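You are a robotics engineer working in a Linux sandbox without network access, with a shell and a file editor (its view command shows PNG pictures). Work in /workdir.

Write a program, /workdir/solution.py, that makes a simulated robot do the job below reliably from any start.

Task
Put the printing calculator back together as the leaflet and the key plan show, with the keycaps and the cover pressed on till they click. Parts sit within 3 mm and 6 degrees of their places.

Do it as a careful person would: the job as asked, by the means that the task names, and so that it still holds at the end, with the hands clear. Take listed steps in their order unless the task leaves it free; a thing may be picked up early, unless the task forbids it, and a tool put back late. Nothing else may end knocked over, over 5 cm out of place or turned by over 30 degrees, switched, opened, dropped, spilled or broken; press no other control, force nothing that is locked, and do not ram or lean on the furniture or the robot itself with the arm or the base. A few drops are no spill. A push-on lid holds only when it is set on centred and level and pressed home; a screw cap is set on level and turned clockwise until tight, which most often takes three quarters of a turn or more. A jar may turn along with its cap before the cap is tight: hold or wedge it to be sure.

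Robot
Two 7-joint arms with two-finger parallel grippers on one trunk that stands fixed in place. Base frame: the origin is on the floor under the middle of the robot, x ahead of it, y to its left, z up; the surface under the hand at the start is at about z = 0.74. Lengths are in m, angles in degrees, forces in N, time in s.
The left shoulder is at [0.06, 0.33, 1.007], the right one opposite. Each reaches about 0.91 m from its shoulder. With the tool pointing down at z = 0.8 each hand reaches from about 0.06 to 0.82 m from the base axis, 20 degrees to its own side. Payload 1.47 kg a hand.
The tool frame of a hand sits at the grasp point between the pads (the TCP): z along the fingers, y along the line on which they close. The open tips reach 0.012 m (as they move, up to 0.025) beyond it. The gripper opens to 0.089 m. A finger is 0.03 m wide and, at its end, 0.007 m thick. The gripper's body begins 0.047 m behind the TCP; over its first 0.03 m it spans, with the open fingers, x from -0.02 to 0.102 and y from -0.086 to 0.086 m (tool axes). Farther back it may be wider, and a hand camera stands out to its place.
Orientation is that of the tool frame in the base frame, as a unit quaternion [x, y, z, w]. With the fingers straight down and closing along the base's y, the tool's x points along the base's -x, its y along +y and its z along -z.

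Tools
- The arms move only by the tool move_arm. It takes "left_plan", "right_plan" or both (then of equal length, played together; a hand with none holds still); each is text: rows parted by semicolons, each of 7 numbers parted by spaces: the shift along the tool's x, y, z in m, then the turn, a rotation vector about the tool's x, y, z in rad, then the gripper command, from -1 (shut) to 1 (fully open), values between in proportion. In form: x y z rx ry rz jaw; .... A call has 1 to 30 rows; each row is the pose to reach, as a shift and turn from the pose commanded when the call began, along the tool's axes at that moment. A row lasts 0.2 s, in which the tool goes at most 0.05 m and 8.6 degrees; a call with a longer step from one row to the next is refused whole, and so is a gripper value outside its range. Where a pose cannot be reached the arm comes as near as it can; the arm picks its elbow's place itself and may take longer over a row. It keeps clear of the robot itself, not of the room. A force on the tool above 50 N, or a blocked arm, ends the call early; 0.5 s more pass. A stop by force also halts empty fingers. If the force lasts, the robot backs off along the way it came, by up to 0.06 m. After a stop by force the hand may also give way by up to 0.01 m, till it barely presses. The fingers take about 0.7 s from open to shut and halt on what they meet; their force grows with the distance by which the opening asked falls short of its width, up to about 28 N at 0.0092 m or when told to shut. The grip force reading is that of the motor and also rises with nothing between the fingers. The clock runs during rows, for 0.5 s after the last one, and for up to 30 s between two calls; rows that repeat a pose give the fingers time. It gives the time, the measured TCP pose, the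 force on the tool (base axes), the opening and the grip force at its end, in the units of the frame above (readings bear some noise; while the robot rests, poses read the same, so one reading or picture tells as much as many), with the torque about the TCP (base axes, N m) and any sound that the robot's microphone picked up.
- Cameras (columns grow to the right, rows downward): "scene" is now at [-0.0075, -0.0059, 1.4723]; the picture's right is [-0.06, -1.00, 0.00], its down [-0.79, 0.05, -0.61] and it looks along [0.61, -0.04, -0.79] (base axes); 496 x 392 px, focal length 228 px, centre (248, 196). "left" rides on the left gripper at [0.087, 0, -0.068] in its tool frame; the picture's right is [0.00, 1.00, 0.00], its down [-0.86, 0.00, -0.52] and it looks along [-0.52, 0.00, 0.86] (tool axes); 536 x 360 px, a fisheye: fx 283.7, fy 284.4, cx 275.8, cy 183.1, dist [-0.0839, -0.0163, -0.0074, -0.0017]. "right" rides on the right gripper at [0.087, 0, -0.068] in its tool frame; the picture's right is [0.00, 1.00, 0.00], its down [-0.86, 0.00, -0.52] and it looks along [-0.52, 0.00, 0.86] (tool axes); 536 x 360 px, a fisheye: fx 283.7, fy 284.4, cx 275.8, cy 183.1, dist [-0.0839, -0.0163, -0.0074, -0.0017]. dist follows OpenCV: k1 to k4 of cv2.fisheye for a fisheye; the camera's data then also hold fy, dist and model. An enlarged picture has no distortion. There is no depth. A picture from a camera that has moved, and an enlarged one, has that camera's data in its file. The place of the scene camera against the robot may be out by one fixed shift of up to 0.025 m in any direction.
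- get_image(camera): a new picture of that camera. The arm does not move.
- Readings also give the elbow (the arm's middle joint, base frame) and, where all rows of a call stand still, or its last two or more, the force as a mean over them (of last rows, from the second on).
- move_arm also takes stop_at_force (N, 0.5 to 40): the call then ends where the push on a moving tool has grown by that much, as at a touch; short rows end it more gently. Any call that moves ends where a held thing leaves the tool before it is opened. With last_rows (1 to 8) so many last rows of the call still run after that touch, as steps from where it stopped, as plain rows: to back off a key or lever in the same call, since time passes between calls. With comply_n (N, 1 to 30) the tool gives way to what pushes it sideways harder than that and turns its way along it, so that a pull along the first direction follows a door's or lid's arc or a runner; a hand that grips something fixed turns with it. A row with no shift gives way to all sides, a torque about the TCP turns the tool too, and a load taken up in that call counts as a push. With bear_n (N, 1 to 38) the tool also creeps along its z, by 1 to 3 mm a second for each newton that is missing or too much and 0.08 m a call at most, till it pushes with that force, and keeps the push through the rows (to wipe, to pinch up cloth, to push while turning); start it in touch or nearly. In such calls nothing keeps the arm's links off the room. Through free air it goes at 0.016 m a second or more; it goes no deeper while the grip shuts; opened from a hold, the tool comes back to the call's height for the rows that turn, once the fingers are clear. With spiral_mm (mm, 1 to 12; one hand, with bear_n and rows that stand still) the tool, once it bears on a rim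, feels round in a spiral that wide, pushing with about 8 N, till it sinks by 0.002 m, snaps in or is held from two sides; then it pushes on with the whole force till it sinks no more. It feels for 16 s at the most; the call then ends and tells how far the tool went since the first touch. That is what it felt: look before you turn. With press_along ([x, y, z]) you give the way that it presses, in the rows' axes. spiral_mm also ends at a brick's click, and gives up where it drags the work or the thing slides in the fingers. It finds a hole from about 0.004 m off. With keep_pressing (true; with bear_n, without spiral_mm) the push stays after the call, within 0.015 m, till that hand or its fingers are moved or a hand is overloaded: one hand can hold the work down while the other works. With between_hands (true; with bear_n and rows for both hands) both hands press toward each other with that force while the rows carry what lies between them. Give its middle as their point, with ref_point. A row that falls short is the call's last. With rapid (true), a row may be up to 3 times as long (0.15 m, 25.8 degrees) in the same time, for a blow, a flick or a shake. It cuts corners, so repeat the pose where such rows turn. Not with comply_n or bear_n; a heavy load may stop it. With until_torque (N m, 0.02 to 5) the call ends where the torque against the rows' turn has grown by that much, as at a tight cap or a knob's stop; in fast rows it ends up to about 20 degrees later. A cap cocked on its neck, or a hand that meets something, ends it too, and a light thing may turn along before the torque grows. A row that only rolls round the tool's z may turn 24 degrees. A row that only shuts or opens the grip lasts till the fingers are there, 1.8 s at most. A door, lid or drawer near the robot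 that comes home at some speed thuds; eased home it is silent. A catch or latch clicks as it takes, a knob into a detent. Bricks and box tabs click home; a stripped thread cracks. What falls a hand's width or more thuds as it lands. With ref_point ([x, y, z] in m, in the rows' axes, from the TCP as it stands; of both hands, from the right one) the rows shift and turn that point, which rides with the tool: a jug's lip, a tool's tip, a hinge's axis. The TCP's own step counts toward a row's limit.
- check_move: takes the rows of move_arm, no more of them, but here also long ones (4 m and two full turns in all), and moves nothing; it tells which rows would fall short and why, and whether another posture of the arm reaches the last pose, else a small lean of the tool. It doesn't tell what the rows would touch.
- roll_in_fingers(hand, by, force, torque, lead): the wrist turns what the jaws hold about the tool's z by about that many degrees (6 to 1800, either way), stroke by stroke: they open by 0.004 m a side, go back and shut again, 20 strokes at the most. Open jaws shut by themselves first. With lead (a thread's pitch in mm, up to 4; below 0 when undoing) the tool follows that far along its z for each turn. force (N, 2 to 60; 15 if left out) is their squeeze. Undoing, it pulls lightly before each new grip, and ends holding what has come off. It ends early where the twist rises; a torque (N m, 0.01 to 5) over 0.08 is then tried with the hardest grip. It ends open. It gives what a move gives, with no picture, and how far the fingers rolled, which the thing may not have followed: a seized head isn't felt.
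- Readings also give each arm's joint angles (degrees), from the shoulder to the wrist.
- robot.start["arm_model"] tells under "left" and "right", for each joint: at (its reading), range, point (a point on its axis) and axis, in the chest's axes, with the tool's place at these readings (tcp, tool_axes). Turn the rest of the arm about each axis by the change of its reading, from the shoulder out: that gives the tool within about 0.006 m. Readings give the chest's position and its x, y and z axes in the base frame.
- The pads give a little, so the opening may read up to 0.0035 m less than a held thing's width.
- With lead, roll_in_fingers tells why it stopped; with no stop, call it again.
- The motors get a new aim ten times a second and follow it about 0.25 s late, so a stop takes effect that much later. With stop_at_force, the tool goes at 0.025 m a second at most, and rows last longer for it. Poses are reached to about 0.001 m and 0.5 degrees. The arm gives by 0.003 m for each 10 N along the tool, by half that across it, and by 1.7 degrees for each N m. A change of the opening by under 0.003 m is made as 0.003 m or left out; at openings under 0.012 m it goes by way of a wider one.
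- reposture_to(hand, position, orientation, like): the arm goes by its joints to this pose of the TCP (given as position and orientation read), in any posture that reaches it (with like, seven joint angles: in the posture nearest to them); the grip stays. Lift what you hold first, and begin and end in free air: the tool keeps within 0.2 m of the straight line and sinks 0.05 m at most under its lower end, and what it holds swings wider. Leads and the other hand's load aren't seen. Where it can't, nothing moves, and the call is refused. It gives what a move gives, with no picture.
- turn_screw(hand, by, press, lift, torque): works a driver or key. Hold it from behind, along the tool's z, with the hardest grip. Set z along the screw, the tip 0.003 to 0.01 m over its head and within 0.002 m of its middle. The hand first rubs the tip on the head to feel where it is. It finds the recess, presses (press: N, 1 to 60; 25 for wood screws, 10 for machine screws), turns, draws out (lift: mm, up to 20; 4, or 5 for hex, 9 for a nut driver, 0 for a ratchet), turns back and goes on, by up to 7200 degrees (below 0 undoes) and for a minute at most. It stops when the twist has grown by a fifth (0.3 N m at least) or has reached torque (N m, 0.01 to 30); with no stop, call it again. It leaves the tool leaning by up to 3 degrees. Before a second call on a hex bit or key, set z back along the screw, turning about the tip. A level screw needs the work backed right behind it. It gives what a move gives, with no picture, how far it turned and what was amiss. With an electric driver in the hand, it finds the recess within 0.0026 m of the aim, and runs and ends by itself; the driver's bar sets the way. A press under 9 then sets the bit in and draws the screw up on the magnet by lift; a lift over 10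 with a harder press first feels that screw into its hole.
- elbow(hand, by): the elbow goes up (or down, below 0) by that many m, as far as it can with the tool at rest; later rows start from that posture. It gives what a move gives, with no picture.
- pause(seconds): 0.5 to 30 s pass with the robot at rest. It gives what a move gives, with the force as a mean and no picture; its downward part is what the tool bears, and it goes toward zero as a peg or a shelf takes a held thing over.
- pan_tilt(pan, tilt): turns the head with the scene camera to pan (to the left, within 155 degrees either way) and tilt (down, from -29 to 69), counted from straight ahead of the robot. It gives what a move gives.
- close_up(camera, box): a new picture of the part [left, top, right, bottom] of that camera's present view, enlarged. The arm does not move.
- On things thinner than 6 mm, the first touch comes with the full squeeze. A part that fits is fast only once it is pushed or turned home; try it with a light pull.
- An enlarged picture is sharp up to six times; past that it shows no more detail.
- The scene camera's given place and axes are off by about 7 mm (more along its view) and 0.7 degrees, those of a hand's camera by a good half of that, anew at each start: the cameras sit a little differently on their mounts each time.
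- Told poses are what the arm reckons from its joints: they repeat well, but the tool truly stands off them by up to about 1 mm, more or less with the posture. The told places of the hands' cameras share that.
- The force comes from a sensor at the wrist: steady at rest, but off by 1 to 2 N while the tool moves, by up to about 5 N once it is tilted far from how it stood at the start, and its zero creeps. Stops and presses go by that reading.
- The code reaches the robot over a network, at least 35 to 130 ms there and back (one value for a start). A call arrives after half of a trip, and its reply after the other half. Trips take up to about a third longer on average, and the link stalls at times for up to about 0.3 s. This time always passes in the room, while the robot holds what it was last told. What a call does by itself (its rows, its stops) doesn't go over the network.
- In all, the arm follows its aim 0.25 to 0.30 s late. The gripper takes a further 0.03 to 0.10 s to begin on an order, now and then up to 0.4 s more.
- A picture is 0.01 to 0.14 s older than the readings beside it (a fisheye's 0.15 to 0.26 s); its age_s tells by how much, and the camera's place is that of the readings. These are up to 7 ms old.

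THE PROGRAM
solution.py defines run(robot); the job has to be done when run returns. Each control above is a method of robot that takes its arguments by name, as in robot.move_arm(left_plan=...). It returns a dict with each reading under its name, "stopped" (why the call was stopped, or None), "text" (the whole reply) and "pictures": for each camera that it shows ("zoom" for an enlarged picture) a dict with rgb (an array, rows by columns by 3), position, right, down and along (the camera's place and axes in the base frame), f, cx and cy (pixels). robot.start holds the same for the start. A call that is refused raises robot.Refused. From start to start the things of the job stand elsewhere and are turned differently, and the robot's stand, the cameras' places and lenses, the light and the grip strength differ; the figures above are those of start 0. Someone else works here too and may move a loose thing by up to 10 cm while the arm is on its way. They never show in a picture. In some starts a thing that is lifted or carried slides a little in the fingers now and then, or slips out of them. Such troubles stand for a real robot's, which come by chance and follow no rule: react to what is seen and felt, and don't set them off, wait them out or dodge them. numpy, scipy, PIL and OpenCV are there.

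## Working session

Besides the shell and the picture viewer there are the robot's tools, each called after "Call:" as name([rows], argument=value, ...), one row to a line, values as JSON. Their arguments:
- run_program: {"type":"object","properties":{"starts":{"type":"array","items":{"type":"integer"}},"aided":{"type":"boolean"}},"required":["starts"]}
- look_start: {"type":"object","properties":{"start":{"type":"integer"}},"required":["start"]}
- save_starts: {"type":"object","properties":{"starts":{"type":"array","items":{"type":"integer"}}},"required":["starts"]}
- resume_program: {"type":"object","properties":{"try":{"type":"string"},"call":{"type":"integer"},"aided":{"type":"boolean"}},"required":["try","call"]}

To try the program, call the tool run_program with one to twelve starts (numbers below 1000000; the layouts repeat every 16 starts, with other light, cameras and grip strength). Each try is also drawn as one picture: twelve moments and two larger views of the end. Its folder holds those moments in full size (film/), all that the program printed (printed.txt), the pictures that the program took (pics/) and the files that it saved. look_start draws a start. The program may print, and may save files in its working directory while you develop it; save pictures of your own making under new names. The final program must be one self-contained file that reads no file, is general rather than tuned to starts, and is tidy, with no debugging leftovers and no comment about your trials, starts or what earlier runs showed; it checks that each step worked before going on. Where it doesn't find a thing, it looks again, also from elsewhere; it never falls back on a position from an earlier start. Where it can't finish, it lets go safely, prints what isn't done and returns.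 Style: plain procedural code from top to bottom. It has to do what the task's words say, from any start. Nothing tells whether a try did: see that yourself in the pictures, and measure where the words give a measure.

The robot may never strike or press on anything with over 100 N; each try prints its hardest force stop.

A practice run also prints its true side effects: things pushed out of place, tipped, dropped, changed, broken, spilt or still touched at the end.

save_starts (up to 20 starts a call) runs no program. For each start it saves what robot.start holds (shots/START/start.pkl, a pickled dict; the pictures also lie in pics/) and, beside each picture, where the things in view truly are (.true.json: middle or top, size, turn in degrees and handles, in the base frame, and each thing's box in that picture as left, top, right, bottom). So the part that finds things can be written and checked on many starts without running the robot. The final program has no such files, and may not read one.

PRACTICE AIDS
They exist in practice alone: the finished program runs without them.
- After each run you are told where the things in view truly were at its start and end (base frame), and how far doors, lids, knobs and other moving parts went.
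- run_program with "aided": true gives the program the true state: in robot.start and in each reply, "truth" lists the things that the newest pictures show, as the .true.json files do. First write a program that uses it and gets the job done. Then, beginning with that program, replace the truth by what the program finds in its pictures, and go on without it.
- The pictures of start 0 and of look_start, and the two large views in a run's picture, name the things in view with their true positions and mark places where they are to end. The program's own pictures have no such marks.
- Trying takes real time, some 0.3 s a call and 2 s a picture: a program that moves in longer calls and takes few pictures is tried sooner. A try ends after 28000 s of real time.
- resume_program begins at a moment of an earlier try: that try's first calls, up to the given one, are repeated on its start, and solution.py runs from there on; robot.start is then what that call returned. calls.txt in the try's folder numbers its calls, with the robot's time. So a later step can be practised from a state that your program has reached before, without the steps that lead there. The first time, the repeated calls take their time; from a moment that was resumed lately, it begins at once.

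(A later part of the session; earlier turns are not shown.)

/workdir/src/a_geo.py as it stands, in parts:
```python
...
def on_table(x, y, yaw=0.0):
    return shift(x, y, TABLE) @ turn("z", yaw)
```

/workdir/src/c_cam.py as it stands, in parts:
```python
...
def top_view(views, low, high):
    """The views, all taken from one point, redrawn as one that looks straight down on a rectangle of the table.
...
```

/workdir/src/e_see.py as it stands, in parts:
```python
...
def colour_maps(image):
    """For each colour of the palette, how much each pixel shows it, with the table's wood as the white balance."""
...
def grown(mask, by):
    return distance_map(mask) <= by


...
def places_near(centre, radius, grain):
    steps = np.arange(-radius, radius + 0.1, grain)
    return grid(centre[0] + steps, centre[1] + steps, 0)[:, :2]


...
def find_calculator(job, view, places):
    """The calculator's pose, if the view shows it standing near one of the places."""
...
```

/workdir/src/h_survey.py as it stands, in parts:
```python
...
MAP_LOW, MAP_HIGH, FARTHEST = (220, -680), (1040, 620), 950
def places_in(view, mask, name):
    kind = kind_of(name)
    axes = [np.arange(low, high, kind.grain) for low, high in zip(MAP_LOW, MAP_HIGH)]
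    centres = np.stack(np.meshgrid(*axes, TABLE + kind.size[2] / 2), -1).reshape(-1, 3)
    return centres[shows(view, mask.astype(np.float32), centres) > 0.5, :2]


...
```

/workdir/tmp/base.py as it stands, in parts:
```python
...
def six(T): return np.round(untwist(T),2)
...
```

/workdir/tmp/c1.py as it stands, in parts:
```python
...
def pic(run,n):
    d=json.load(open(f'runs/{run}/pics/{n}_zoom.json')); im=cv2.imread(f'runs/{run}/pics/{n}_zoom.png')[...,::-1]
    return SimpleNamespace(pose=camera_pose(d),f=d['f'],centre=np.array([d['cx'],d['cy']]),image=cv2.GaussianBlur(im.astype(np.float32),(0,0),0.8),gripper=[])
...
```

```bash
cd /workdir; cat src/h_survey.py src/e_see.py src/c_cam.py
```

```text
# ---------------------------------------------------------------- the table as the scene camera shows it

MAP_LOW, MAP_HIGH, FARTHEST = (220, -680), (1040, 620), 950


def places_in(view, mask, name):
    kind = kind_of(name)
    axes = [np.arange(low, high, kind.grain) for low, high in zip(MAP_LOW, MAP_HIGH)]
    centres = np.stack(np.meshgrid(*axes, TABLE + kind.size[2] / 2), -1).reshape(-1, 3)
    return centres[shows(view, mask.astype(np.float32), centres) > 0.5, :2]


def picture_table(job, pan):
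    for hand in HANDS:
        park(job, hand)
    job.robot.pan_tilt(pan=pan, tilt=52)
    job.lens["scene"] = job.robot.get_image(camera="scene")["pictures"]["scene"]
    return [close_up(job, "scene", block(x0, x1, y, y + 440, TABLE, TABLE + 50))
            for x0, x1 in ((240, 580), (580, 1020)) for y in (-670, -250, 170)]


def find_rest(top, taken):
    """The pose of the wooden rest, which shows by the shaded sides of its pegs and rails; None if it doesn't."""
    green = top.image[..., 1]
    shade = np.clip((cv2.medianBlur(green.astype(np.uint8), 15) / (green + 1) - 1.03) / 0.1, 0, 1)
    shade *= ~grown(shrunk(taken, 4), 12) & (top.to_edge > 25) & (top.ground[..., 0] < FARTHEST)
    top.colours["shade"] = cv2.GaussianBlur(shade.astype(np.float32), (0, 0), 1.5)
    busy = cv2.GaussianBlur(top.colours["shade"], (0, 0), 35)
    found = spot([top], "rest", places_in(top, busy > 0.35 * busy.max(), "rest"))
    P("   rest", found and found[0][0])  # DBG
    return found[0][1] if found and found[0][0] > 0.15 else None


def map_table(job, pan):
    """Notes where the table, the calculator, the boards and the rest are, with the head turned by pan.

    Gives the view from above, with the islands where parts may lie; None if the calculator doesn't show.
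    """
    top = top_view(picture_table(job, pan), MAP_LOW, MAP_HIGH)
    wood = (top.colours["wood"] > 0.5) & top.seen
    bare = top.ground[shrunk(wood, 12)][::7]
    table = grown(covered(top, [(np.eye(4), np.vstack([bare, bare * (0, 1, 1) + (MAP_HIGH[0], 0, 0)]))]), 12)
    top.to_edge = distance_map(~table)
    blue_keys = cv2.blur(top.colours["blue"], (9, 9)) > 0.6
    pose = find_calculator(job, top, places_in(top, grown(blue_keys, 120), "calculator"))
    if pose is None and (job.map is None or fit_calculator(job, top, job.calculator, NEARBY, (3, 2, 1, 0.6))[1] < 0.4):
        return None
    if pose is not None and (np.array(apart(pose, job.calculator)) > (8, 1.5)).any():
        job.calculator = pose
    solid = table & ~wood & ~grown(covered(top, calculator_blocks(job)), 3)
    core = grown(shrunk(table & ~grown(shrunk(~solid, 7), 7), 48), 48)
    top.boards = shrunk(core, 25) | grown(core, 25) & solid & (top.colours["slate"] < 0.3)
    top.islands = solid & ~top.boards & (top.to_edge > 8) & (top.ground[..., 0] < FARTHEST)
    rest = find_rest(top, solid | ~table | covered(top, calculator_blocks(job)))
    job.rest = job.rest if rest is None else rest
    job.map = SimpleNamespace(pose=top.pose, f=top.f, centre=top.centre,
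                              to_edge=top.to_edge, to_boards=distance_map(top.boards))
    return top


def leads_in(view, mask, names):
    """Where loose parts of these kinds seem to lie within the mask: a list of kinds and poses."""
    leads = []
    for name in names:
        for score, pose in spot([view], name, places_in(view, mask, name), most=14 if name == "cap" else 1):
            if score > 0.45:
                leads.append((name, pose))
                mask = mask & ~covered(view, [(pose, box(kind_of(name).size + 4))])
    return leads


# ---------------------------------------------------------------- finding things in pictures

PALETTE = {"wood": (145, 100, 56), "white": (205, 185, 145), "grey": (112, 118, 105), "slate": (65, 68, 64),
           "black": (38, 35, 29), "purple": (85, 42, 85), "red": (190, 75, 32), "blue": (42, 70, 118)}


def tones(rgb):
    r, g, b = np.moveaxis(np.log(np.asarray(rgb, np.float32) + 8), -1, 0)
    return np.stack([g / 0.3, (b - r) / 0.17, (g - (r + b) / 2) / 0.15], -1)


def colour_maps(image):
    """For each colour of the palette, how much each pixel shows it, with the table's wood as the white balance."""
    lit = image[::3, ::3][image[::3, ::3, 0] > 25]
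    wood = WOOD
    if len(lit):
        warmth = tones(lit)[:, 1]
        wood = np.median(lit[warmth < np.percentile(warmth, 15) + 0.7], axis=0)
    seen = tones(image * np.float32(WOOD / wood))
    likeness = np.array([(1 + ((seen - tones(rgb)) ** 2).sum(-1) / 4) ** -3 for rgb in PALETTE.values()])
    likeness /= likeness.sum(0)
    return dict(zip(PALETTE, likeness), ground=likeness[0])


def covered(view, blocks):
    """The pixels that the blocks cover."""
    mask = np.zeros(view.image.shape[:2], np.uint8)
    for pose, corners in blocks:
        cv2.fillConvexPoly(mask, cv2.convexHull(pixels(view, corners, pose).astype(np.int32)), 1)
    return mask > 0


def distance_map(mask):
    return cv2.distanceTransform((~mask).astype(np.uint8), cv2.DIST_L2, 5)


def grown(mask, by):
    return distance_map(mask) <= by


def shrunk(mask, by):
    return distance_map(~mask) > by


def known_parts(job):
    return {**job.loose, **{name: job.calculator @ SEATS[name] for name in job.fitted}}


def clutter_maps(job, view, name):
    """Colour maps for a part that may lie on anything: all but its main colour is ground, and its likes are blanked."""
    maps, scale = colour_maps(view.image), view.f / (view.pose[2, 3] - TABLE)
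    colours = kind_of(name).looks[0][0]
    main, *lesser = colours.split()
    likes = [(pose, box(kind_of(other).size)) for other, pose in known_parts(job).items()
             if kind_of(other).looks[0][0] == colours]
    blank = covered(view, likes + view.gripper) | grown(shrunk(maps["wood"] > 0.5, 8 * scale), 9 * scale)
    maps = {colour: picture * ~blank * (colour not in lesser) for colour, picture in maps.items()}
    return {**maps, "ground": 1 - maps[main]}


def shows(view, picture, points):
    """The values of a map of the view at these points; 0 outside it."""
    spots = pixels(view, points)
    return sample(picture, spots) * ((spots > 0) & (spots < picture.shape[::-1])).all(-1)


def spot(views, name, places, lifts=(0,), most=1):
    """The likeliest poses, with their scores, of a thing of this kind near one of the places (x, y).

    lifts are the heights above the table at which it may lie.
    """
    kind = kind_of(name)
    x, y, z = kind.size / 2
    centres = np.vstack([np.c_[places, np.full(len(places), TABLE + lift + z)] for lift in lifts])
    if name != "rest":
        centres = centres[shows(views[0], views[0].colours["wood"], centres) < 0.8]
    if not len(centres):
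        return []
    yaws = np.arange(0, kind.period, min(7.5, 200 * kind.grain / norm(kind.size[:2])))
    scores = np.zeros((len(yaws), len(centres)))
    for view in views:
        looks = [(sum(view.colours[colour] for colour in colours.split()), points) for colours, points in kind.looks]
        for score, yaw in zip(scores, yaws):
            turned = turn("z", yaw)
            shares = [shows(view, tint, centres[:, None] + apply(turned, points)).mean(1) for tint, points in looks]
            if z:
                around = [apply(turned, rim(x + 2 * kind.grain, y + 2 * kind.grain, at)) for at in (-z, z)]
                shares.append(shows(view, view.colours["ground"], centres[:, None, None] + around).max(1).mean(1))
            score += np.prod(np.add(shares, 0.05), axis=0) / len(views)
    found = []
    while len(found) < most and scores.max() > 0.1:
        i, j = np.unravel_index(scores.argmax(), scores.shape)
        found.append((scores[i, j], shift(*centres[j]) @ turn("z", yaws[i])))
        scores[:, norm(centres - centres[j], axis=1) < max(1.9 * y, x)] = 0
    return found


def places_near(centre, radius, grain):
    steps = np.arange(-radius, radius + 0.1, grain)
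    return grid(centre[0] + steps, centre[1] + steps, 0)[:, :2]


def hidden(eye, points, blocks):
    """Which points lie behind one of the blocks, each given as its pose and its corners."""
    behind = np.zeros(len(points), bool)
    for pose, corners in blocks:
        start, end = apply(inv(pose), points), apply(inv(pose), eye)
        low, high = (corners.min(0) - 0.6 - start) / (end - start), (corners.max(0) + 0.6 - start) / (end - start)
        enter, leave = np.minimum(low, high).max(1), np.maximum(low, high).min(1)
        behind |= (enter < leave) & (enter > 0) & (enter < 1)
    return behind


def outline(view, pose, shape):
    """Points along the outline of a shape as the view shows it, and the outward directions in the picture."""
    spots = pixels(view, shape.points, pose)
    order = np.arange(len(spots)) if shape.flat else cv2.convexHull(np.float32(spots), returnPoints=False).ravel()
    order = np.r_[order, order[0]]
    sides = np.diff(spots[order], axis=0)
    lengths = norm(sides, axis=1) + 1e-9
    corners = np.r_[0, np.cumsum(lengths)]
    at = np.arange(2, corners[-1], max(4, corners[-1] / 400))
    side = np.searchsorted(corners, at) - 1
    part = ((at - corners[side]) / lengths[side])[:, None]
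    points = shape.points[order[side]] * (1 - part) + shape.points[order[side + 1]] * part
    return points, np.c_[sides[side, 1], -sides[side, 0]] / lengths[side, None]


def find_edges(view, pose, shapes, reach, blocks):
    """For points on the shapes' outlines, the strongest fitting edge within reach in the picture."""
    found = []
    for shape in shapes:
        points, outward = outline(view, pose, shape)
        spots = pixels(view, points, pose)
        scale = view.f / np.maximum(apply(inv(view.pose) @ pose, points)[:, 2], 10)
        span = np.maximum(reach * scale, 2.5)[:, None]
        keep = ((spots > span) & (spots < view.image.shape[1::-1] - span)).all(1)
        in_front = [*blocks, *view.gripper, *((pose, own) for own in shape.behind)]
        keep[keep] = ~hidden(view.pose[:3, 3], apply(pose, points[keep]), in_front)
        if not keep.any():
            continue
        points, outward, spots, scale, span = points[keep], outward[keep], spots[keep], scale[keep], span[keep]
        across = np.linspace(-1, 1, int(np.clip(4 * span.max(), 11, 161)) | 1)
        offsets = span * across
        profile = sample(view.image, spots[:, None] + offsets[..., None] * outward[:, None])
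        slope = np.gradient(profile, axis=1) / (span[..., None] * (across[1] - across[0]))
        strength = norm(slope, axis=2) if shape.step is None else -slope @ unit(shape.step)
        best = (strength * (1 - 0.4 * across ** 2)).argmax(1)[:, None]
        peak = np.take_along_axis(strength, best, 1)
        near_peak = abs(offsets - np.take_along_axis(offsets, best, 1)) < 2
        share = np.clip(strength - 0.6 * peak, 0, None) * near_peak + 1e-9
        at = spots + outward * ((share * offsets).sum(1) / share.sum(1))[:, None]
        clear = (peak[:, 0] > 2) & (best[:, 0] > 0) & (best[:, 0] < len(across) - 1)
        found.append((points, at, outward, shape.weight * clear * np.clip(peak[:, 0] / 12, 0.2, 1), scale))
    return [np.concatenate(column) for column in zip(*found)]


def misses(sightings, pose):
    """By how many pixels the outlines' points lie outside the edges that were found for them."""
    return np.concatenate([((pixels(view, points, pose) - at) * outward).sum(1)
                           for view, points, at, outward, *_ in sightings])


def fit(views, pose, shapes, sigma, reaches, blocks=()):
    """Refines a pose till the shapes' outlines lie on the views' edges; also gives the share of them that does.

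    sigma tells how far the pose may be off, along and about its own axes.
    """
    prior, trust = pose, np.array(sigma, float) ** -2
    for reach in reaches:
        sightings = [(view, *found) for view in views if (found := find_edges(view, pose, shapes, reach, blocks))]
        if sum(np.count_nonzero(weight) for *_, weight, _ in sightings) < 8:
            return pose, 0.0
        weight, scale = np.hstack([sighting[4:] for sighting in sightings])
        for tolerance in (0.5, 0.5, 0.2, 0.2, 0.2):
            miss = misses(sightings, pose)
            slope = np.stack([misses(sightings, pose @ twist(step)) - miss for step in np.eye(6) * 0.01], 1) / 0.01
            noise = np.maximum(reach * scale * tolerance, 0.7)
            count = weight / (1 + (miss / noise) ** 2) ** 2 / noise ** 2 / 10
            pull = slope.T @ (count * miss) + trust * untwist(inv(prior) @ pose)
            pose = pose @ twist(-np.linalg.solve(slope.T @ (count[:, None] * slope) + np.diag(trust), pull))
    return pose, np.mean((weight > 0) & (abs(miss) < np.maximum(1.2, 0.3 * scale)))


def leeway(name, along, about):
    """A sigma for fit, with no turn about the axis of a round part."""
    return np.r_[np.ones(3) * along, np.array([0.001 if kind_of(name).round else 1, 1, 1]) * about]


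def face_picture(outlines):
    ink = np.zeros((280, 280), np.uint8)
    cv2.fillPoly(ink, [np.round(points[:, :2] * 20 + 139.5).astype(np.int32) for points in outlines], 255)
    return cv2.GaussianBlur(cv2.resize(ink, (56, 56), interpolation=cv2.INTER_AREA).astype(np.float32), (0, 0), 1)


FACES = {key: face_picture(legend_outlines(key) + [RED_BAR.points[[0, 2, 6, 4]]]) for key in LEGENDS}
FACES["socket"] = face_picture([box(6.5)[[0, 2, 6, 4]]])


def facing(view, pose):
    """How squarely the view sees the top of the part in this pose: from 1 to -1, where it sees the underside."""
    return unit(view.pose[:3, 3] - pose[:3, 3]) @ pose[:3, 2]


def top_unseen(views, pose):
    return all(facing(view, pose) < 0.2 for view in views)


def shows_stripe(view, pose):
    red, _, blue = sample(view.image, pixels(view, STRIPE, pose)).T + 8
    return np.median(red / blue) > 1.57


def doubt(views, name, pose):
    """How much speaks against a pose that fits: the cartridge's dot unseen, the cover sunk in or its stripe amiss."""
    if name != "cover":
        return 0.1 * (name == "cartridge" and top_unseen(views, pose))
    amiss = any(shows_stripe(view, pose @ flip) != (flip is FLIPS[0])
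                for view, flip in product(views, FLIPS) if facing(view, pose @ flip) > 0.2)
    return 0.4 * amiss + 0.15 * (over_table(name, pose) < -2)


def read_key(view, pose):
    """The likeness, the legend (or "socket") and the full pose of the cap whose outline fits this pose."""
    if facing(view, pose) < 0:
        pose = pose @ turn("x", 180)
    steps = np.arange(-8.125, 8.25, 0.25)
    label = np.stack(np.broadcast_arrays(steps, steps[:, None], 7.7), -1)
    readings = []
    for yaw in (0, 90, 180, 270):
        green = sample(view.image, pixels(view, label, pose @ turn("z", yaw)))[..., 1] + 5
        ink = 1 - green / cv2.morphologyEx(green, cv2.MORPH_CLOSE, np.ones((31, 31)))
        readings += [(cv2.matchTemplate(ink, FACES[key], cv2.TM_CCOEFF_NORMED).max(), key, yaw) for key in FACES]
    likeness, key, yaw = max(readings)
    if DEBUG: DEBUG.append(sorted(readings)[-2:])  # DBG
    return likeness, key, pose @ turn("z", yaw) @ turn("x", 180 * (key == "socket"))


# For fit: the sigma of a calculator that has not been moved, and the reaches for a pose that is nearly right.
NEARBY, FINE = (3, 3, 2, 0.3, 0.3, 1), (2.5, 1.5, 0.8, 0.5)


def fit_calculator(job, view, pose, sigma, reaches, blocks=()):
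    """Fits the calculator, with the cover and the caps that are on it by now."""
    shapes = CALCULATOR_EDGES + [edge(STEM + (*STEMS[key], 0), LIGHTER) for key in STEMS if key not in job.fitted]
    shapes += [] if "cover" in job.fitted else [BAY]
    for name in job.fitted:
        marks = edges_of(name) if name in STEMS else edges_of(name)[1:] if name == "cover" else []
        shapes += [edge(apply(SEATS[name], shape.points), shape.step, 0.3, shape.flat) for shape in marks]
    own = [(pose @ inv(job.calculator) @ at, corners) for at, corners in calculator_blocks(job)]
    return fit([view], pose, shapes, sigma, reaches, own + list(blocks))


def find_calculator(job, view, places):
    """The calculator's pose, if the view shows it standing near one of the places."""
    best, best_share = None, 0.6
    for _, guess in spot([view], "calculator", places):
        for start in sorted(places_near((0, 0), 20, 10), key=norm):
            pose, share = fit_calculator(job, view, guess @ shift(*start), (10, 10, 10, 0.7, 0.7, 3), (7, 4, 2, 1, 0.6))
            if share > best_share:
                best, best_share = pose, share
            if share > 0.8:
                break
    P("   calculator found", best_share)  # DBG
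    return best


# ---------------------------------------------------------------- pictures

WOOD = np.array([150.0, 103.0, 58.0])


def camera_pose(picture):
    axes = Rotation.from_matrix(np.c_[picture["right"], picture["down"], picture["along"]]).as_matrix()
    return frame(np.array(picture["position"]) * 1000, axes)


def lens_pixels(lens, points):
    """Where points, given in the camera's frame, lie in its whole picture."""
    x, y, z = points.T
    aside = np.hypot(x, y) + 1e-9
    angle = np.arctan2(aside, z)
    bent = angle * np.polyval(np.r_[lens["dist"][::-1], 1], angle ** 2) if "dist" in lens else np.tan(angle)
    return np.c_[x, y] * (lens["f"] * bent / aside)[:, None] + (lens["cx"], lens["cy"])


def close_up(job, camera, points):
    """An enlarged picture that holds the points, with the camera's pose and the gripper's blocks in front of it."""
    lens = job.lens[camera]
    told = tool_pose(job, camera) @ job.seat[camera] if camera in HANDS else camera_pose(lens)
    seen = apply(inv(told @ job.mount[camera]), points)
    seen[:, 2] = np.maximum(seen[:, 2], norm(seen[:, :2], axis=1) / 0.9)
    spots = lens_pixels(lens, seen)
    size = np.array(lens["rgb"].shape[1::-1])
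    low, high = np.clip(spots.min(0), 0, size), np.clip(spots.max(0), 0, size)
    half = np.clip(high - low, size[0] / 6, size) / 2
    middle = np.clip((low + high) / 2, half, size - half)
    reply = job.robot.close_up(camera=camera, box=[int(v) for v in np.r_[middle - half, middle + half]])
    picture = reply["pictures"]["zoom"]
    return SimpleNamespace(told=camera_pose(picture), pose=camera_pose(picture) @ job.mount[camera], f=picture["f"],
                           centre=np.array([picture["cx"], picture["cy"]]),
                           image=cv2.GaussianBlur(picture["rgb"].astype(np.float32), (0, 0), 0.8),
                           gripper=own_gripper(job, camera) if camera in HANDS else [])


def pixels(view, points, pose=np.eye(4)):
    seen = apply(inv(view.pose) @ pose, points)
    return seen[..., :2] / np.maximum(seen[..., 2:], 1) * view.f + view.centre


def sample(image, spots):
    count = spots.size // 2
    sheet = np.resize((spots - 0.5).astype(np.float32), (count // 512 + 1, 512, 2))
    values = cv2.remap(image, sheet, None, cv2.INTER_LINEAR, borderMode=cv2.BORDER_REPLICATE)
    return values.reshape(-1, *image.shape[2:])[:count].reshape(spots.shape[:-1] + image.shape[2:])


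def projection(view):
    """The matrix that takes a direction from the camera to its column and row in the view's image."""
    return np.c_[np.eye(3, 2) * view.f, (*view.centre - 0.5, 1)] @ view.pose[:3, :3].T


def top_view(views, low, high):
    """The views, all taken from one point, redrawn as one that looks straight down on a rectangle of the table.

    Each of its pixels spans a millimetre; ground tells where they lie.
    """
    eye = views[0].pose[:3, 3]
    x, y = np.meshgrid(np.float32(np.arange(low[0], high[0]) + 0.5), np.float32(np.arange(high[1], low[1], -1) - 0.5))
    top = SimpleNamespace(pose=shift(*eye) @ turn("x", 180), f=eye[2] - TABLE, gripper=views[0].gripper,
                          centre=np.array([eye[0] - low[0], high[1] - eye[1]]),
                          ground=np.dstack([x, y, np.full_like(x, TABLE)]), image=np.zeros((*x.shape, 3), np.float32))
    best = np.zeros_like(x)
    for view in views:
        warp = projection(top) @ inv(projection(view))
        border = np.pad(np.zeros(np.subtract(view.image.shape[:2], 2), bool), 1, constant_values=True)
        inside = cv2.warpPerspective(distance_map(border), warp, x.shape[::-1])
        blurred = cv2.GaussianBlur(view.image, (0, 0), 0.4 * view.f / norm(eye - (x.mean(), y.mean(), TABLE)))
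        np.copyto(top.image, cv2.warpPerspective(blurred, warp, x.shape[::-1]), where=(inside > best)[..., None])
        best = np.maximum(best, inside)
    top.seen, top.colours = best > 0, colour_maps(top.image)
    return top
```

```bash
cd /workdir; ls runs/036_start145; head -70 runs/036_start145/calls.txt | cut -c1-170; ls runs/036_start145/pics | wc -l; cat tmp/c1.py tmp/v.py; cat build.sh
```

```text
calls.txt
film
film.png
pics
printed.txt
solution.py
1 2.5 s reposture_to
2 4.4 s reposture_to
3 6.4 s move_arm
4 9.4 s reposture_to
5 11.0 s reposture_to
6 12.2 s move_arm
7 13.4 s pan_tilt
8 13.4 s get_image
9 13.5 s close_up
10 13.6 s close_up
11 13.7 s close_up
12 13.7 s close_up
13 13.8 s close_up
14 13.9 s close_up
15 19.0 s reposture_to
16 21.4 s reposture_to
17 23.2 s reposture_to
18 25.3 s move_arm
19 25.4 s close_up
20 28.2 s reposture_to
21 29.5 s move_arm
22 29.5 s close_up
23 33.6 s reposture_to
24 34.8 s move_arm
25 34.9 s close_up
26 37.6 s reposture_to
27 38.9 s move_arm
28 38.9 s close_up
29 45.6 s reposture_to
30 46.9 s move_arm
31 46.9 s close_up
32 50.0 s reposture_to
33 51.4 s move_arm
34 51.5 s close_up
35 53.4 s move_arm
36 55.9 s reposture_to
37 57.7 s reposture_to
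38 59.2 s reposture_to
39 60.5 s move_arm
40 63.3 s reposture_to
41 66.2 s reposture_to
42 67.6 s move_arm
43 67.7 s close_up
44 69.6 s move_arm
45 71.6 s reposture_to
46 72.8 s move_arm
47 72.9 s close_up
48 75.6 s reposture_to
49 76.8 s move_arm
50 76.9 s close_up
51 84.2 s reposture_to
52 85.8 s move_arm
53 85.9 s close_up
54 87.7 s move_arm
55 90.1 s reposture_to
56 91.3 s move_arm
57 91.4 s close_up
58 94.3 s reposture_to
59 96.1 s move_arm
60 96.2 s close_up
61 98.1 s move_arm
62 100.3 s reposture_to
63 102.1 s reposture_to
64 103.3 s move_arm
65 104.4 s pan_tilt
66 104.5 s get_image
67 104.6 s close_up
68 104.7 s close_up
69 104.7 s close_up
70 104.8 s close_up
182
exec(open('/workdir/tmp/base.py').read())
import json
def pic(run,n):
    d=json.load(open(f'runs/{run}/pics/{n}_zoom.json')); im=cv2.imread(f'runs/{run}/pics/{n}_zoom.png')[...,::-1]
    return SimpleNamespace(pose=camera_pose(d),f=d['f'],centre=np.array([d['cx'],d['cy']]),image=cv2.GaussianBlur(im.astype(np.float32),(0,0),0.8),gripper=[])
if __name__=='__main__':
    ims=[]
    for n in (253,258,262,267):
        v=pic('031_start117',n)
        best=(None,0)
        for x in range(730,790,8):
            for y in range(-460,-400,8):
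                p,s=fit([v],on_table(x,y,-100)@shift(z=14.3)@turn('x',180),[edge(COVER_BODY)],(8,8,8,2,2,10),(9,4,2,1,.5))
                if s>best[1]: best=(p,s)
        p=best[0]; print(n,best[1],six(p))
        # profile across the long walls at rim height
        ys=np.arange(-34,34.1,.5)
        prof=np.mean([sample(v.image,pixels(v,np.c_[np.full(len(ys),x),ys,np.full(len(ys),-14.3)],p))[:,1] for x in range(-40,41,10)],0)
        print(' y-',prof[:26].round().astype(int)); print(' y+',prof[::-1][:26].round().astype(int))
        xs=np.arange(-81,81.1,.5)
        prof=np.mean([sample(v.image,pixels(v,np.c_[xs,np.full(len(xs),y),np.full(len(xs),-14.3)],p))[:,1] for y in range(-15,16,5)],0)
        print(' x-',prof[:26].round().astype(int)); print(' x+',prof[::-1][:26].round().astype(int))
        cm=colour_maps(v.image); pts=grid(np.linspace(-60,60,9),(-12,0,12),-14)
        print({k:round(float(shows(v,m,apply(p,pts)).mean()),2) for k,m in cm.items()})
# v.py cols size run:n,n,n run:n ...
exec(open('/workdir/tmp/base.py').read())
ims=[]
for a in sys.argv[3:]:
    r,ns=a.split(':'); V=views(r); ims+=[overlay(V[int(n)],int(sys.argv[2])) for n in ns.split(',')]
montage(ims,int(sys.argv[1]))
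#!/bin/bash
# build.sh [final] : concatenates src into solution.py
cd /workdir
if [ "$1" = final ]; then cat src/[a-w]_*.py | grep -v '# DBG$' > solution.py; else cat src/[a-w]_*.py dev/dbg.py > solution.py; fi
python -c "compile(open('solution.py').read(),'s','exec')" && wc -l solution.py
```

```bash
cd /workdir; sed -n 70,215p runs/036_start145/calls.txt | awk '{print $1,$2,$4}' | grep -v reposture | grep -v move_arm | tr '\n' ';'; echo; ls runs/036_start145/pics | grep png | tr '\n' ' '; cat tmp/m.py; cat tmp/base.py
```

```text
70 104.8 close_up;71 104.9 close_up;72 105.0 close_up;73 105.0 close_up;74 109.9 pan_tilt;75 109.9 get_image;76 110.0 close_up;77 110.1 close_up;78 110.2 close_up;79 110.2 close_up;80 110.3 close_up;81 110.3 close_up;86 122.2 close_up;89 127.1 close_up;92 132.7 close_up;95 136.7 close_up;98 144.7 close_up;101 149.4 close_up;110 164.7 close_up;114 169.8 close_up;117 173.8 close_up;120 182.2 close_up;124 187.7 close_up;127 192.3 close_up;132 200.4 pan_tilt;133 200.5 get_image;134 200.5 close_up;135 200.6 close_up;136 200.7 close_up;137 200.8 close_up;138 200.8 close_up;139 200.9 close_up;140 201.0 close_up;141 205.2 pan_tilt;142 205.3 get_image;143 205.3 close_up;144 205.4 close_up;145 205.5 close_up;146 205.6 close_up;147 205.7 close_up;148 205.7 close_up;149 211.1 pan_tilt;150 211.1 get_image;151 211.2 close_up;152 211.3 close_up;153 211.3 close_up;154 211.4 close_up;155 211.5 close_up;156 211.5 close_up;161 222.4 close_up;164 226.4 close_up;167 231.9 close_up;170 235.6 close_up;173 243.4 close_up;176 248.3 close_up;185 263.7 close_up;189 268.5 close_up;192 272.4 close_up;195 280.5 close_up;199 285.9 close_up;202 290.4 close_up;207 298.6 pan_tilt;208 298.6 get_image;209 298.7 close_up;210 298.8 close_up;211 298.8 close_up;212 298.9 close_up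;213 299.0 close_up;214 299.1 close_up;215 299.2 close_up;
000_left.png 000_right.png 000_scene.png 010_scene.png 011_zoom.png 012_zoom.png 013_zoom.png 014_zoom.png 015_zoom.png 016_zoom.png 023_zoom.png 026_zoom.png 030_zoom.png 034_zoom.png 038_zoom.png 042_zoom.png 053_zoom.png 058_zoom.png 062_zoom.png 066_zoom.png 071_zoom.png 075_zoom.png 082_scene.png 083_zoom.png 084_zoom.png 085_zoom.png 086_zoom.png 087_zoom.png 088_zoom.png 089_zoom.png 091_scene.png 092_zoom.png 093_zoom.png 094_zoom.png 095_zoom.png 096_zoom.png 097_zoom.png 103_zoom.png 107_zoom.png 110_zoom.png 114_zoom.png 118_zoom.png 121_zoom.png 132_zoom.png 137_zoom.png 140_zoom.png 144_zoom.png 148_zoom.png 152_zoom.png 158_scene.png 159_zoom.png 160_zoom.png 161_zoom.png 162_zoom.png 163_zoom.png 164_zoom.png 165_zoom.png 167_scene.png 168_zoom.png 169_zoom.png 170_zoom.png 171_zoom.png 172_zoom.png 173_zoom.png 175_scene.png 176_zoom.png 177_zoom.png 178_zoom.png 179_zoom.png 180_zoom.png 181_zoom.png 187_zoom.png 190_zoom.png 193_zoom.png 197_zoom.png 200_zoom.png 204_zoom.png 214_zoom.png 218_zoom.png 221_zoom.png 225_zoom.png 229_zoom.png 232_zoom.png 239_scene.png 240_zoom.png 241_zoom.png 242_zoom.png 243_zoom.png 244_zoom.png 245_zoom.png 246_zoom.png import sys,cv2,numpy as np
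# usage: m.py out cols scale files...
out=sys.argv[1]; cols=int(sys.argv[2]); sc=float(sys.argv[3])
ims=[cv2.imread(f) for f in sys.argv[4:]]
H=max(i.shape[0] for i in ims); W=max(i.shape[1] for i in ims)
rows=(len(ims)+cols-1)//cols
m=np.zeros((int(H*sc)*rows,int(W*sc)*cols,3),np.uint8)
for k,(im,f) in enumerate(zip(ims,sys.argv[4:])):
    im=cv2.resize(im,(int(im.shape[1]*sc),int(im.shape[0]*sc)),interpolation=cv2.INTER_CUBIC if sc>1 else cv2.INTER_AREA)
    cv2.putText(im,f.split('/')[-1][:-4],(3,14),0,0.5,(0,255,255),1)
    r,c=divmod(k,cols); m[r*int(H*sc):r*int(H*sc)+im.shape[0],c*int(W*sc):c*int(W*sc)+im.shape[1]]=im
cv2.imwrite(out,m)
import pickle,glob,os,sys,time
os.chdir('/workdir')
for f in sorted(glob.glob('src/[a-w]_*.py')): exec(compile(open(f).read(),f,'exec'))
np.set_printoptions(precision=2,suppress=True,linewidth=180)
def six(T): return np.round(untwist(T),2)
SETS=sorted(glob.glob('runs/01[12]_start*'),key=lambda s:int(s.split('start')[1]))
def load(d): return pickle.load(open(d+'/log.pkl','rb'))
def montage(ims,cols,name='tmp/a.png'):
    H=max(i.shape[0] for i in ims); W=max(i.shape[1] for i in ims); m=np.zeros((H*-(-len(ims)//cols),W*cols,3),np.uint8)
    for k,im in enumerate(ims):
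        if im.ndim==2: im=np.dstack([im]*3)
        r,c=divmod(k,cols); m[r*H:r*H+im.shape[0],c*W:c*W+im.shape[1]]=np.clip(im,0,255)
    cv2.imwrite(name,m[...,::-1])
DEBUG=[None]
def P(*a): print(*a)
def snap(*a): pass
def draw(k=-1,sc=1,crop=None):
    view,pose,points,at,miss,weight,H=DEBUG[k]
    im=cv2.resize(np.clip(255*(view.image/255)**0.7,0,255).astype(np.uint8),None,fx=sc,fy=sc,interpolation=cv2.INTER_CUBIC)
    sp=pixels(view,points,pose)
    for a,e,w in zip(sp,miss,weight): cv2.circle(im,tuple((a*sc*16-8).astype(int)),10,(0,255,0) if abs(e)<1.2 and w>0 else (255,0,0) if w>0 else (0,120,255),-1,16,4)
    if crop:
        c=(sp.mean(0)*sc).astype(int); im=cv2.getRectSubPix(im,(crop,crop),(float(c[0]),float(c[1])))
    return im
def truth_of(d):
    import json
    n=int(d.split('start')[1])%16; T={}
    for c in ['scene','left','right']:
        for t in json.load(open(f'shots/{n}/pics/000_{c}.true.json'))['things']: T[tuple(t['centre'])]=t
    return list(T.values())
NAME={'number keycap':'cap','printing calculator':'calculator','platen roller':'platen','ink cartridge':'cartridge','tally roll':'roll','printer cover':'cover'}
def views(run):
    out={}
    with open('runs/%s/views.pkl'%run,'rb') as f:
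        while True:
            try: d=pickle.load(f)
            except Exception: break
            out[d['n']]=d
    return out
def as_view(d): return SimpleNamespace(gripper=[(d['tool'],c) for c in finger_blocks(d['gap'])+GRIPPER_BODY[:1]] if d.get('tool') is not None else [],pose=d['vpose'],f=d['f'],centre=d['centre'],image=cv2.imdecode(d['jpg'],1)[...,::-1].astype(np.float32))
def overlay(d,size=500,lines=True):
    v=as_view(d); im=np.clip(255*(v.image/255)**0.7,0,255).astype(np.uint8).copy(); t=d['tag'].split()
    sh=[]
    if t[0]=='calc': sh=CALCULATOR_EDGES+[edge(STEM+(x,y,0)) for x,y in STEMS.values()]
    elif len(t)>1 and t[1] in list(KINDS)+list(STEMS): sh=kind_of(t[1]).edges
    for s in sh*lines:
        p,_=outline(v,d['pose'],s)
        for a in pixels(v,p,d['pose'])[::2]: cv2.circle(im,tuple((np.clip(a,-999,9999)*16-8).astype(int)),10,(0,255,0),-1,16,4)
    k=size/max(im.shape[:2]); im=cv2.resize(im,None,fx=k,fy=k,interpolation=cv2.INTER_AREA)
    cv2.putText(im,'%d %s'%(d['n'],d['tag']),(3,14),0,0.5,(255,255,0),1); return im
```

View /workdir/runs/036_start145/film.png

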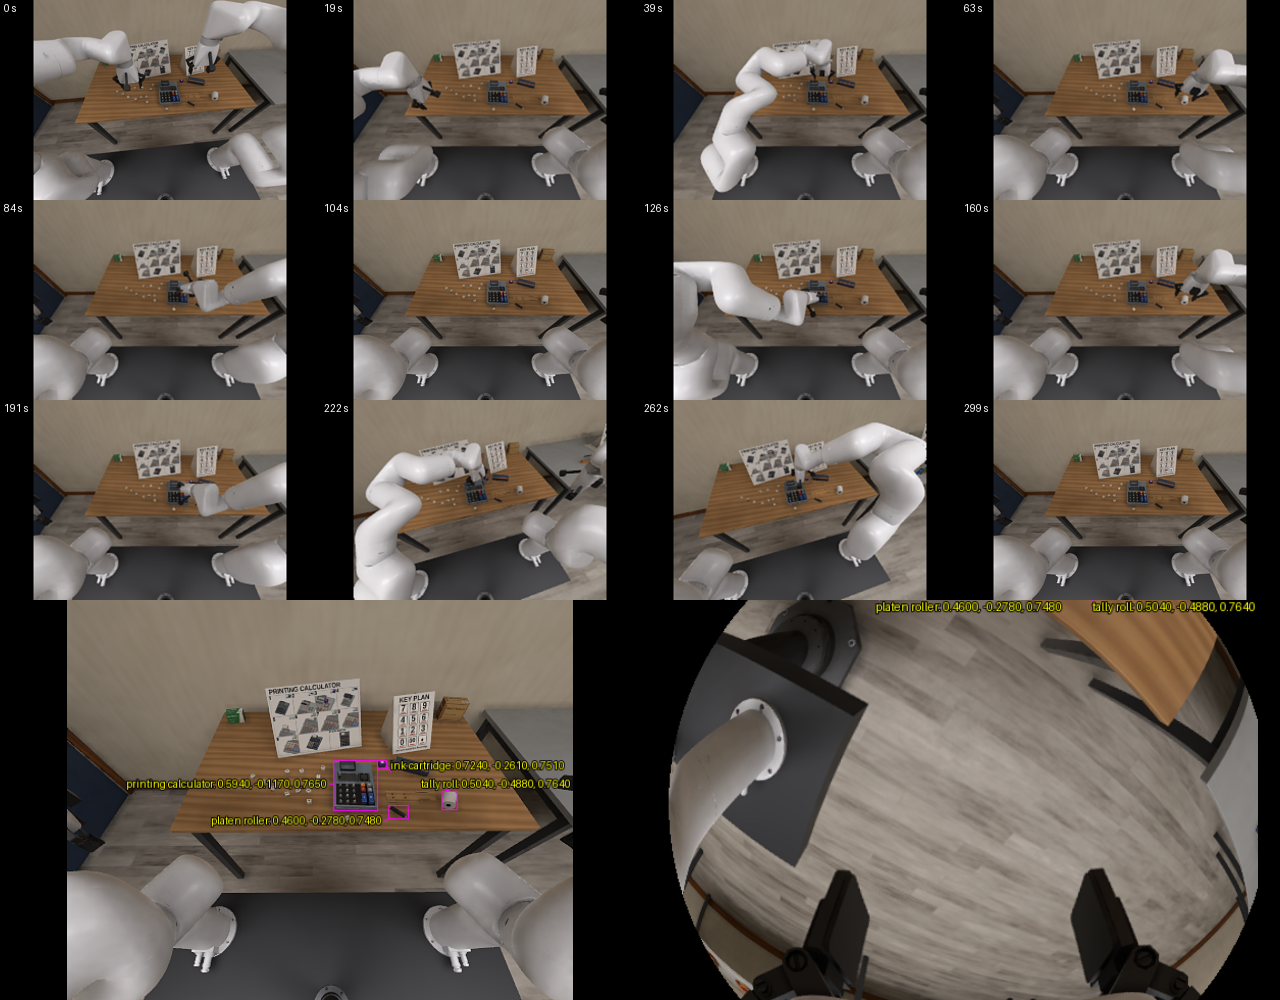

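```bash
cd /workdir; cat > tmp/c2.py <<'E'
exec(open('/workdir/tmp/c1.py').read().split("if __name__")[0])
run='036_start145'
job=SimpleNamespace(fitted=[],calculator=on_table(594,-117,-90),loose={},map=None,rest=None)
for ns in (range(11,17),range(92,98),range(168,174),range(176,182)):
    top=top_view([pic(run,'%03d'%n) for n in ns],MAP_LOW,MAP_HIGH)
    blue_keys = cv2.blur(top.colours["blue"], (9, 9)) > 0.6
    p=find_calculator(job,top,places_in(top,grown(blue_keys,120),"calculator"))
    print(ns,p is not None and (six(p)))
for n in (89,165,246):
    v=pic(run,'%03d'%n); v.colours=colour_maps(v.image)
    p=find_calculator(job,v,places_near((594,-117),60,5))
    print(n,v.f,v.image.shape,p is not None and six(p))
for n in (23,26,30,34,38,42,53,58,62,66,71,75):
    v=pic(run,'%03d'%n); v.colours=colour_maps(v.image)
    p=find_calculator(job,v,places_near((594,-117),60,5))
    print(n,p is not None and six(p))
E
timeout 500 python tmp/c2.py; python tmp/m.py tmp/a.png 2 1 runs/036_start145/pics/{089,246,012,015}_zoom.png
```

```text
   calculator found 0.8821362799263351
range(11, 17) [ 617.55 -144.83  765.2     0.54   -1.28  -92.11]
   calculator found 0.8821362799263351
range(92, 98) [ 617.58 -144.83  765.17    0.54   -1.29  -92.11]
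   calculator found 0.6
range(168, 174) False
   calculator found 0.8979591836734694
range(176, 182) [ 613.95 -147.64  763.72    0.13   -1.21  -92.07]
   calculator found 0.6
89 1004.0 (392, 496, 3) False
   calculator found 0.6
165 1004.0 (392, 496, 3) False
   calculator found 0.6
246 1004.0 (392, 496, 3) False
   calculator found 0.981679389312977
23 [ 591.63 -117.26  741.19   -0.21    0.19  -92.17]
   calculator found 0.896049896049896
26 [ 590.4  -116.36  739.3    -0.29    0.19  -92.28]
   calculator found 0.9626623376623377
30 [ 592.77 -118.26  741.6    -0.2     0.07  -92.18]
   calculator found 0.7197898423817863
34 [ 596.64 -118.07  742.89    0.09   -0.19  -92.14]
   calculator found 0.8442622950819673
38 [ 595.37 -115.01  741.73   -0.1    -0.15  -92.07]
   calculator found 0.848531684698609
42 [ 594.03 -113.76  740.4    -0.13    0.12  -92.13]
   calculator found 0.9225908372827805
53 [ 595.45 -107.31  737.93    0.4     0.19  -91.86]
   calculator found 0.9588607594936709
58 [ 590.52 -107.36  736.64    0.09    0.25  -91.63]
   calculator found 0.7734241908006815
62 [ 585.17 -114.14  737.02   -0.11    0.36  -91.89]
   calculator found 0.8799019607843137
66 [ 590.12 -118.57  731.68   -0.33    0.33  -91.8 ]
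   calculator found 0.9086206896551724
71 [ 594.52 -126.34  736.69   -0.63   -0.16  -91.99]
   calculator found 0.819672131147541
75 [ 602.49 -121.05  741.68   -0.22   -0.47  -92.39]
```

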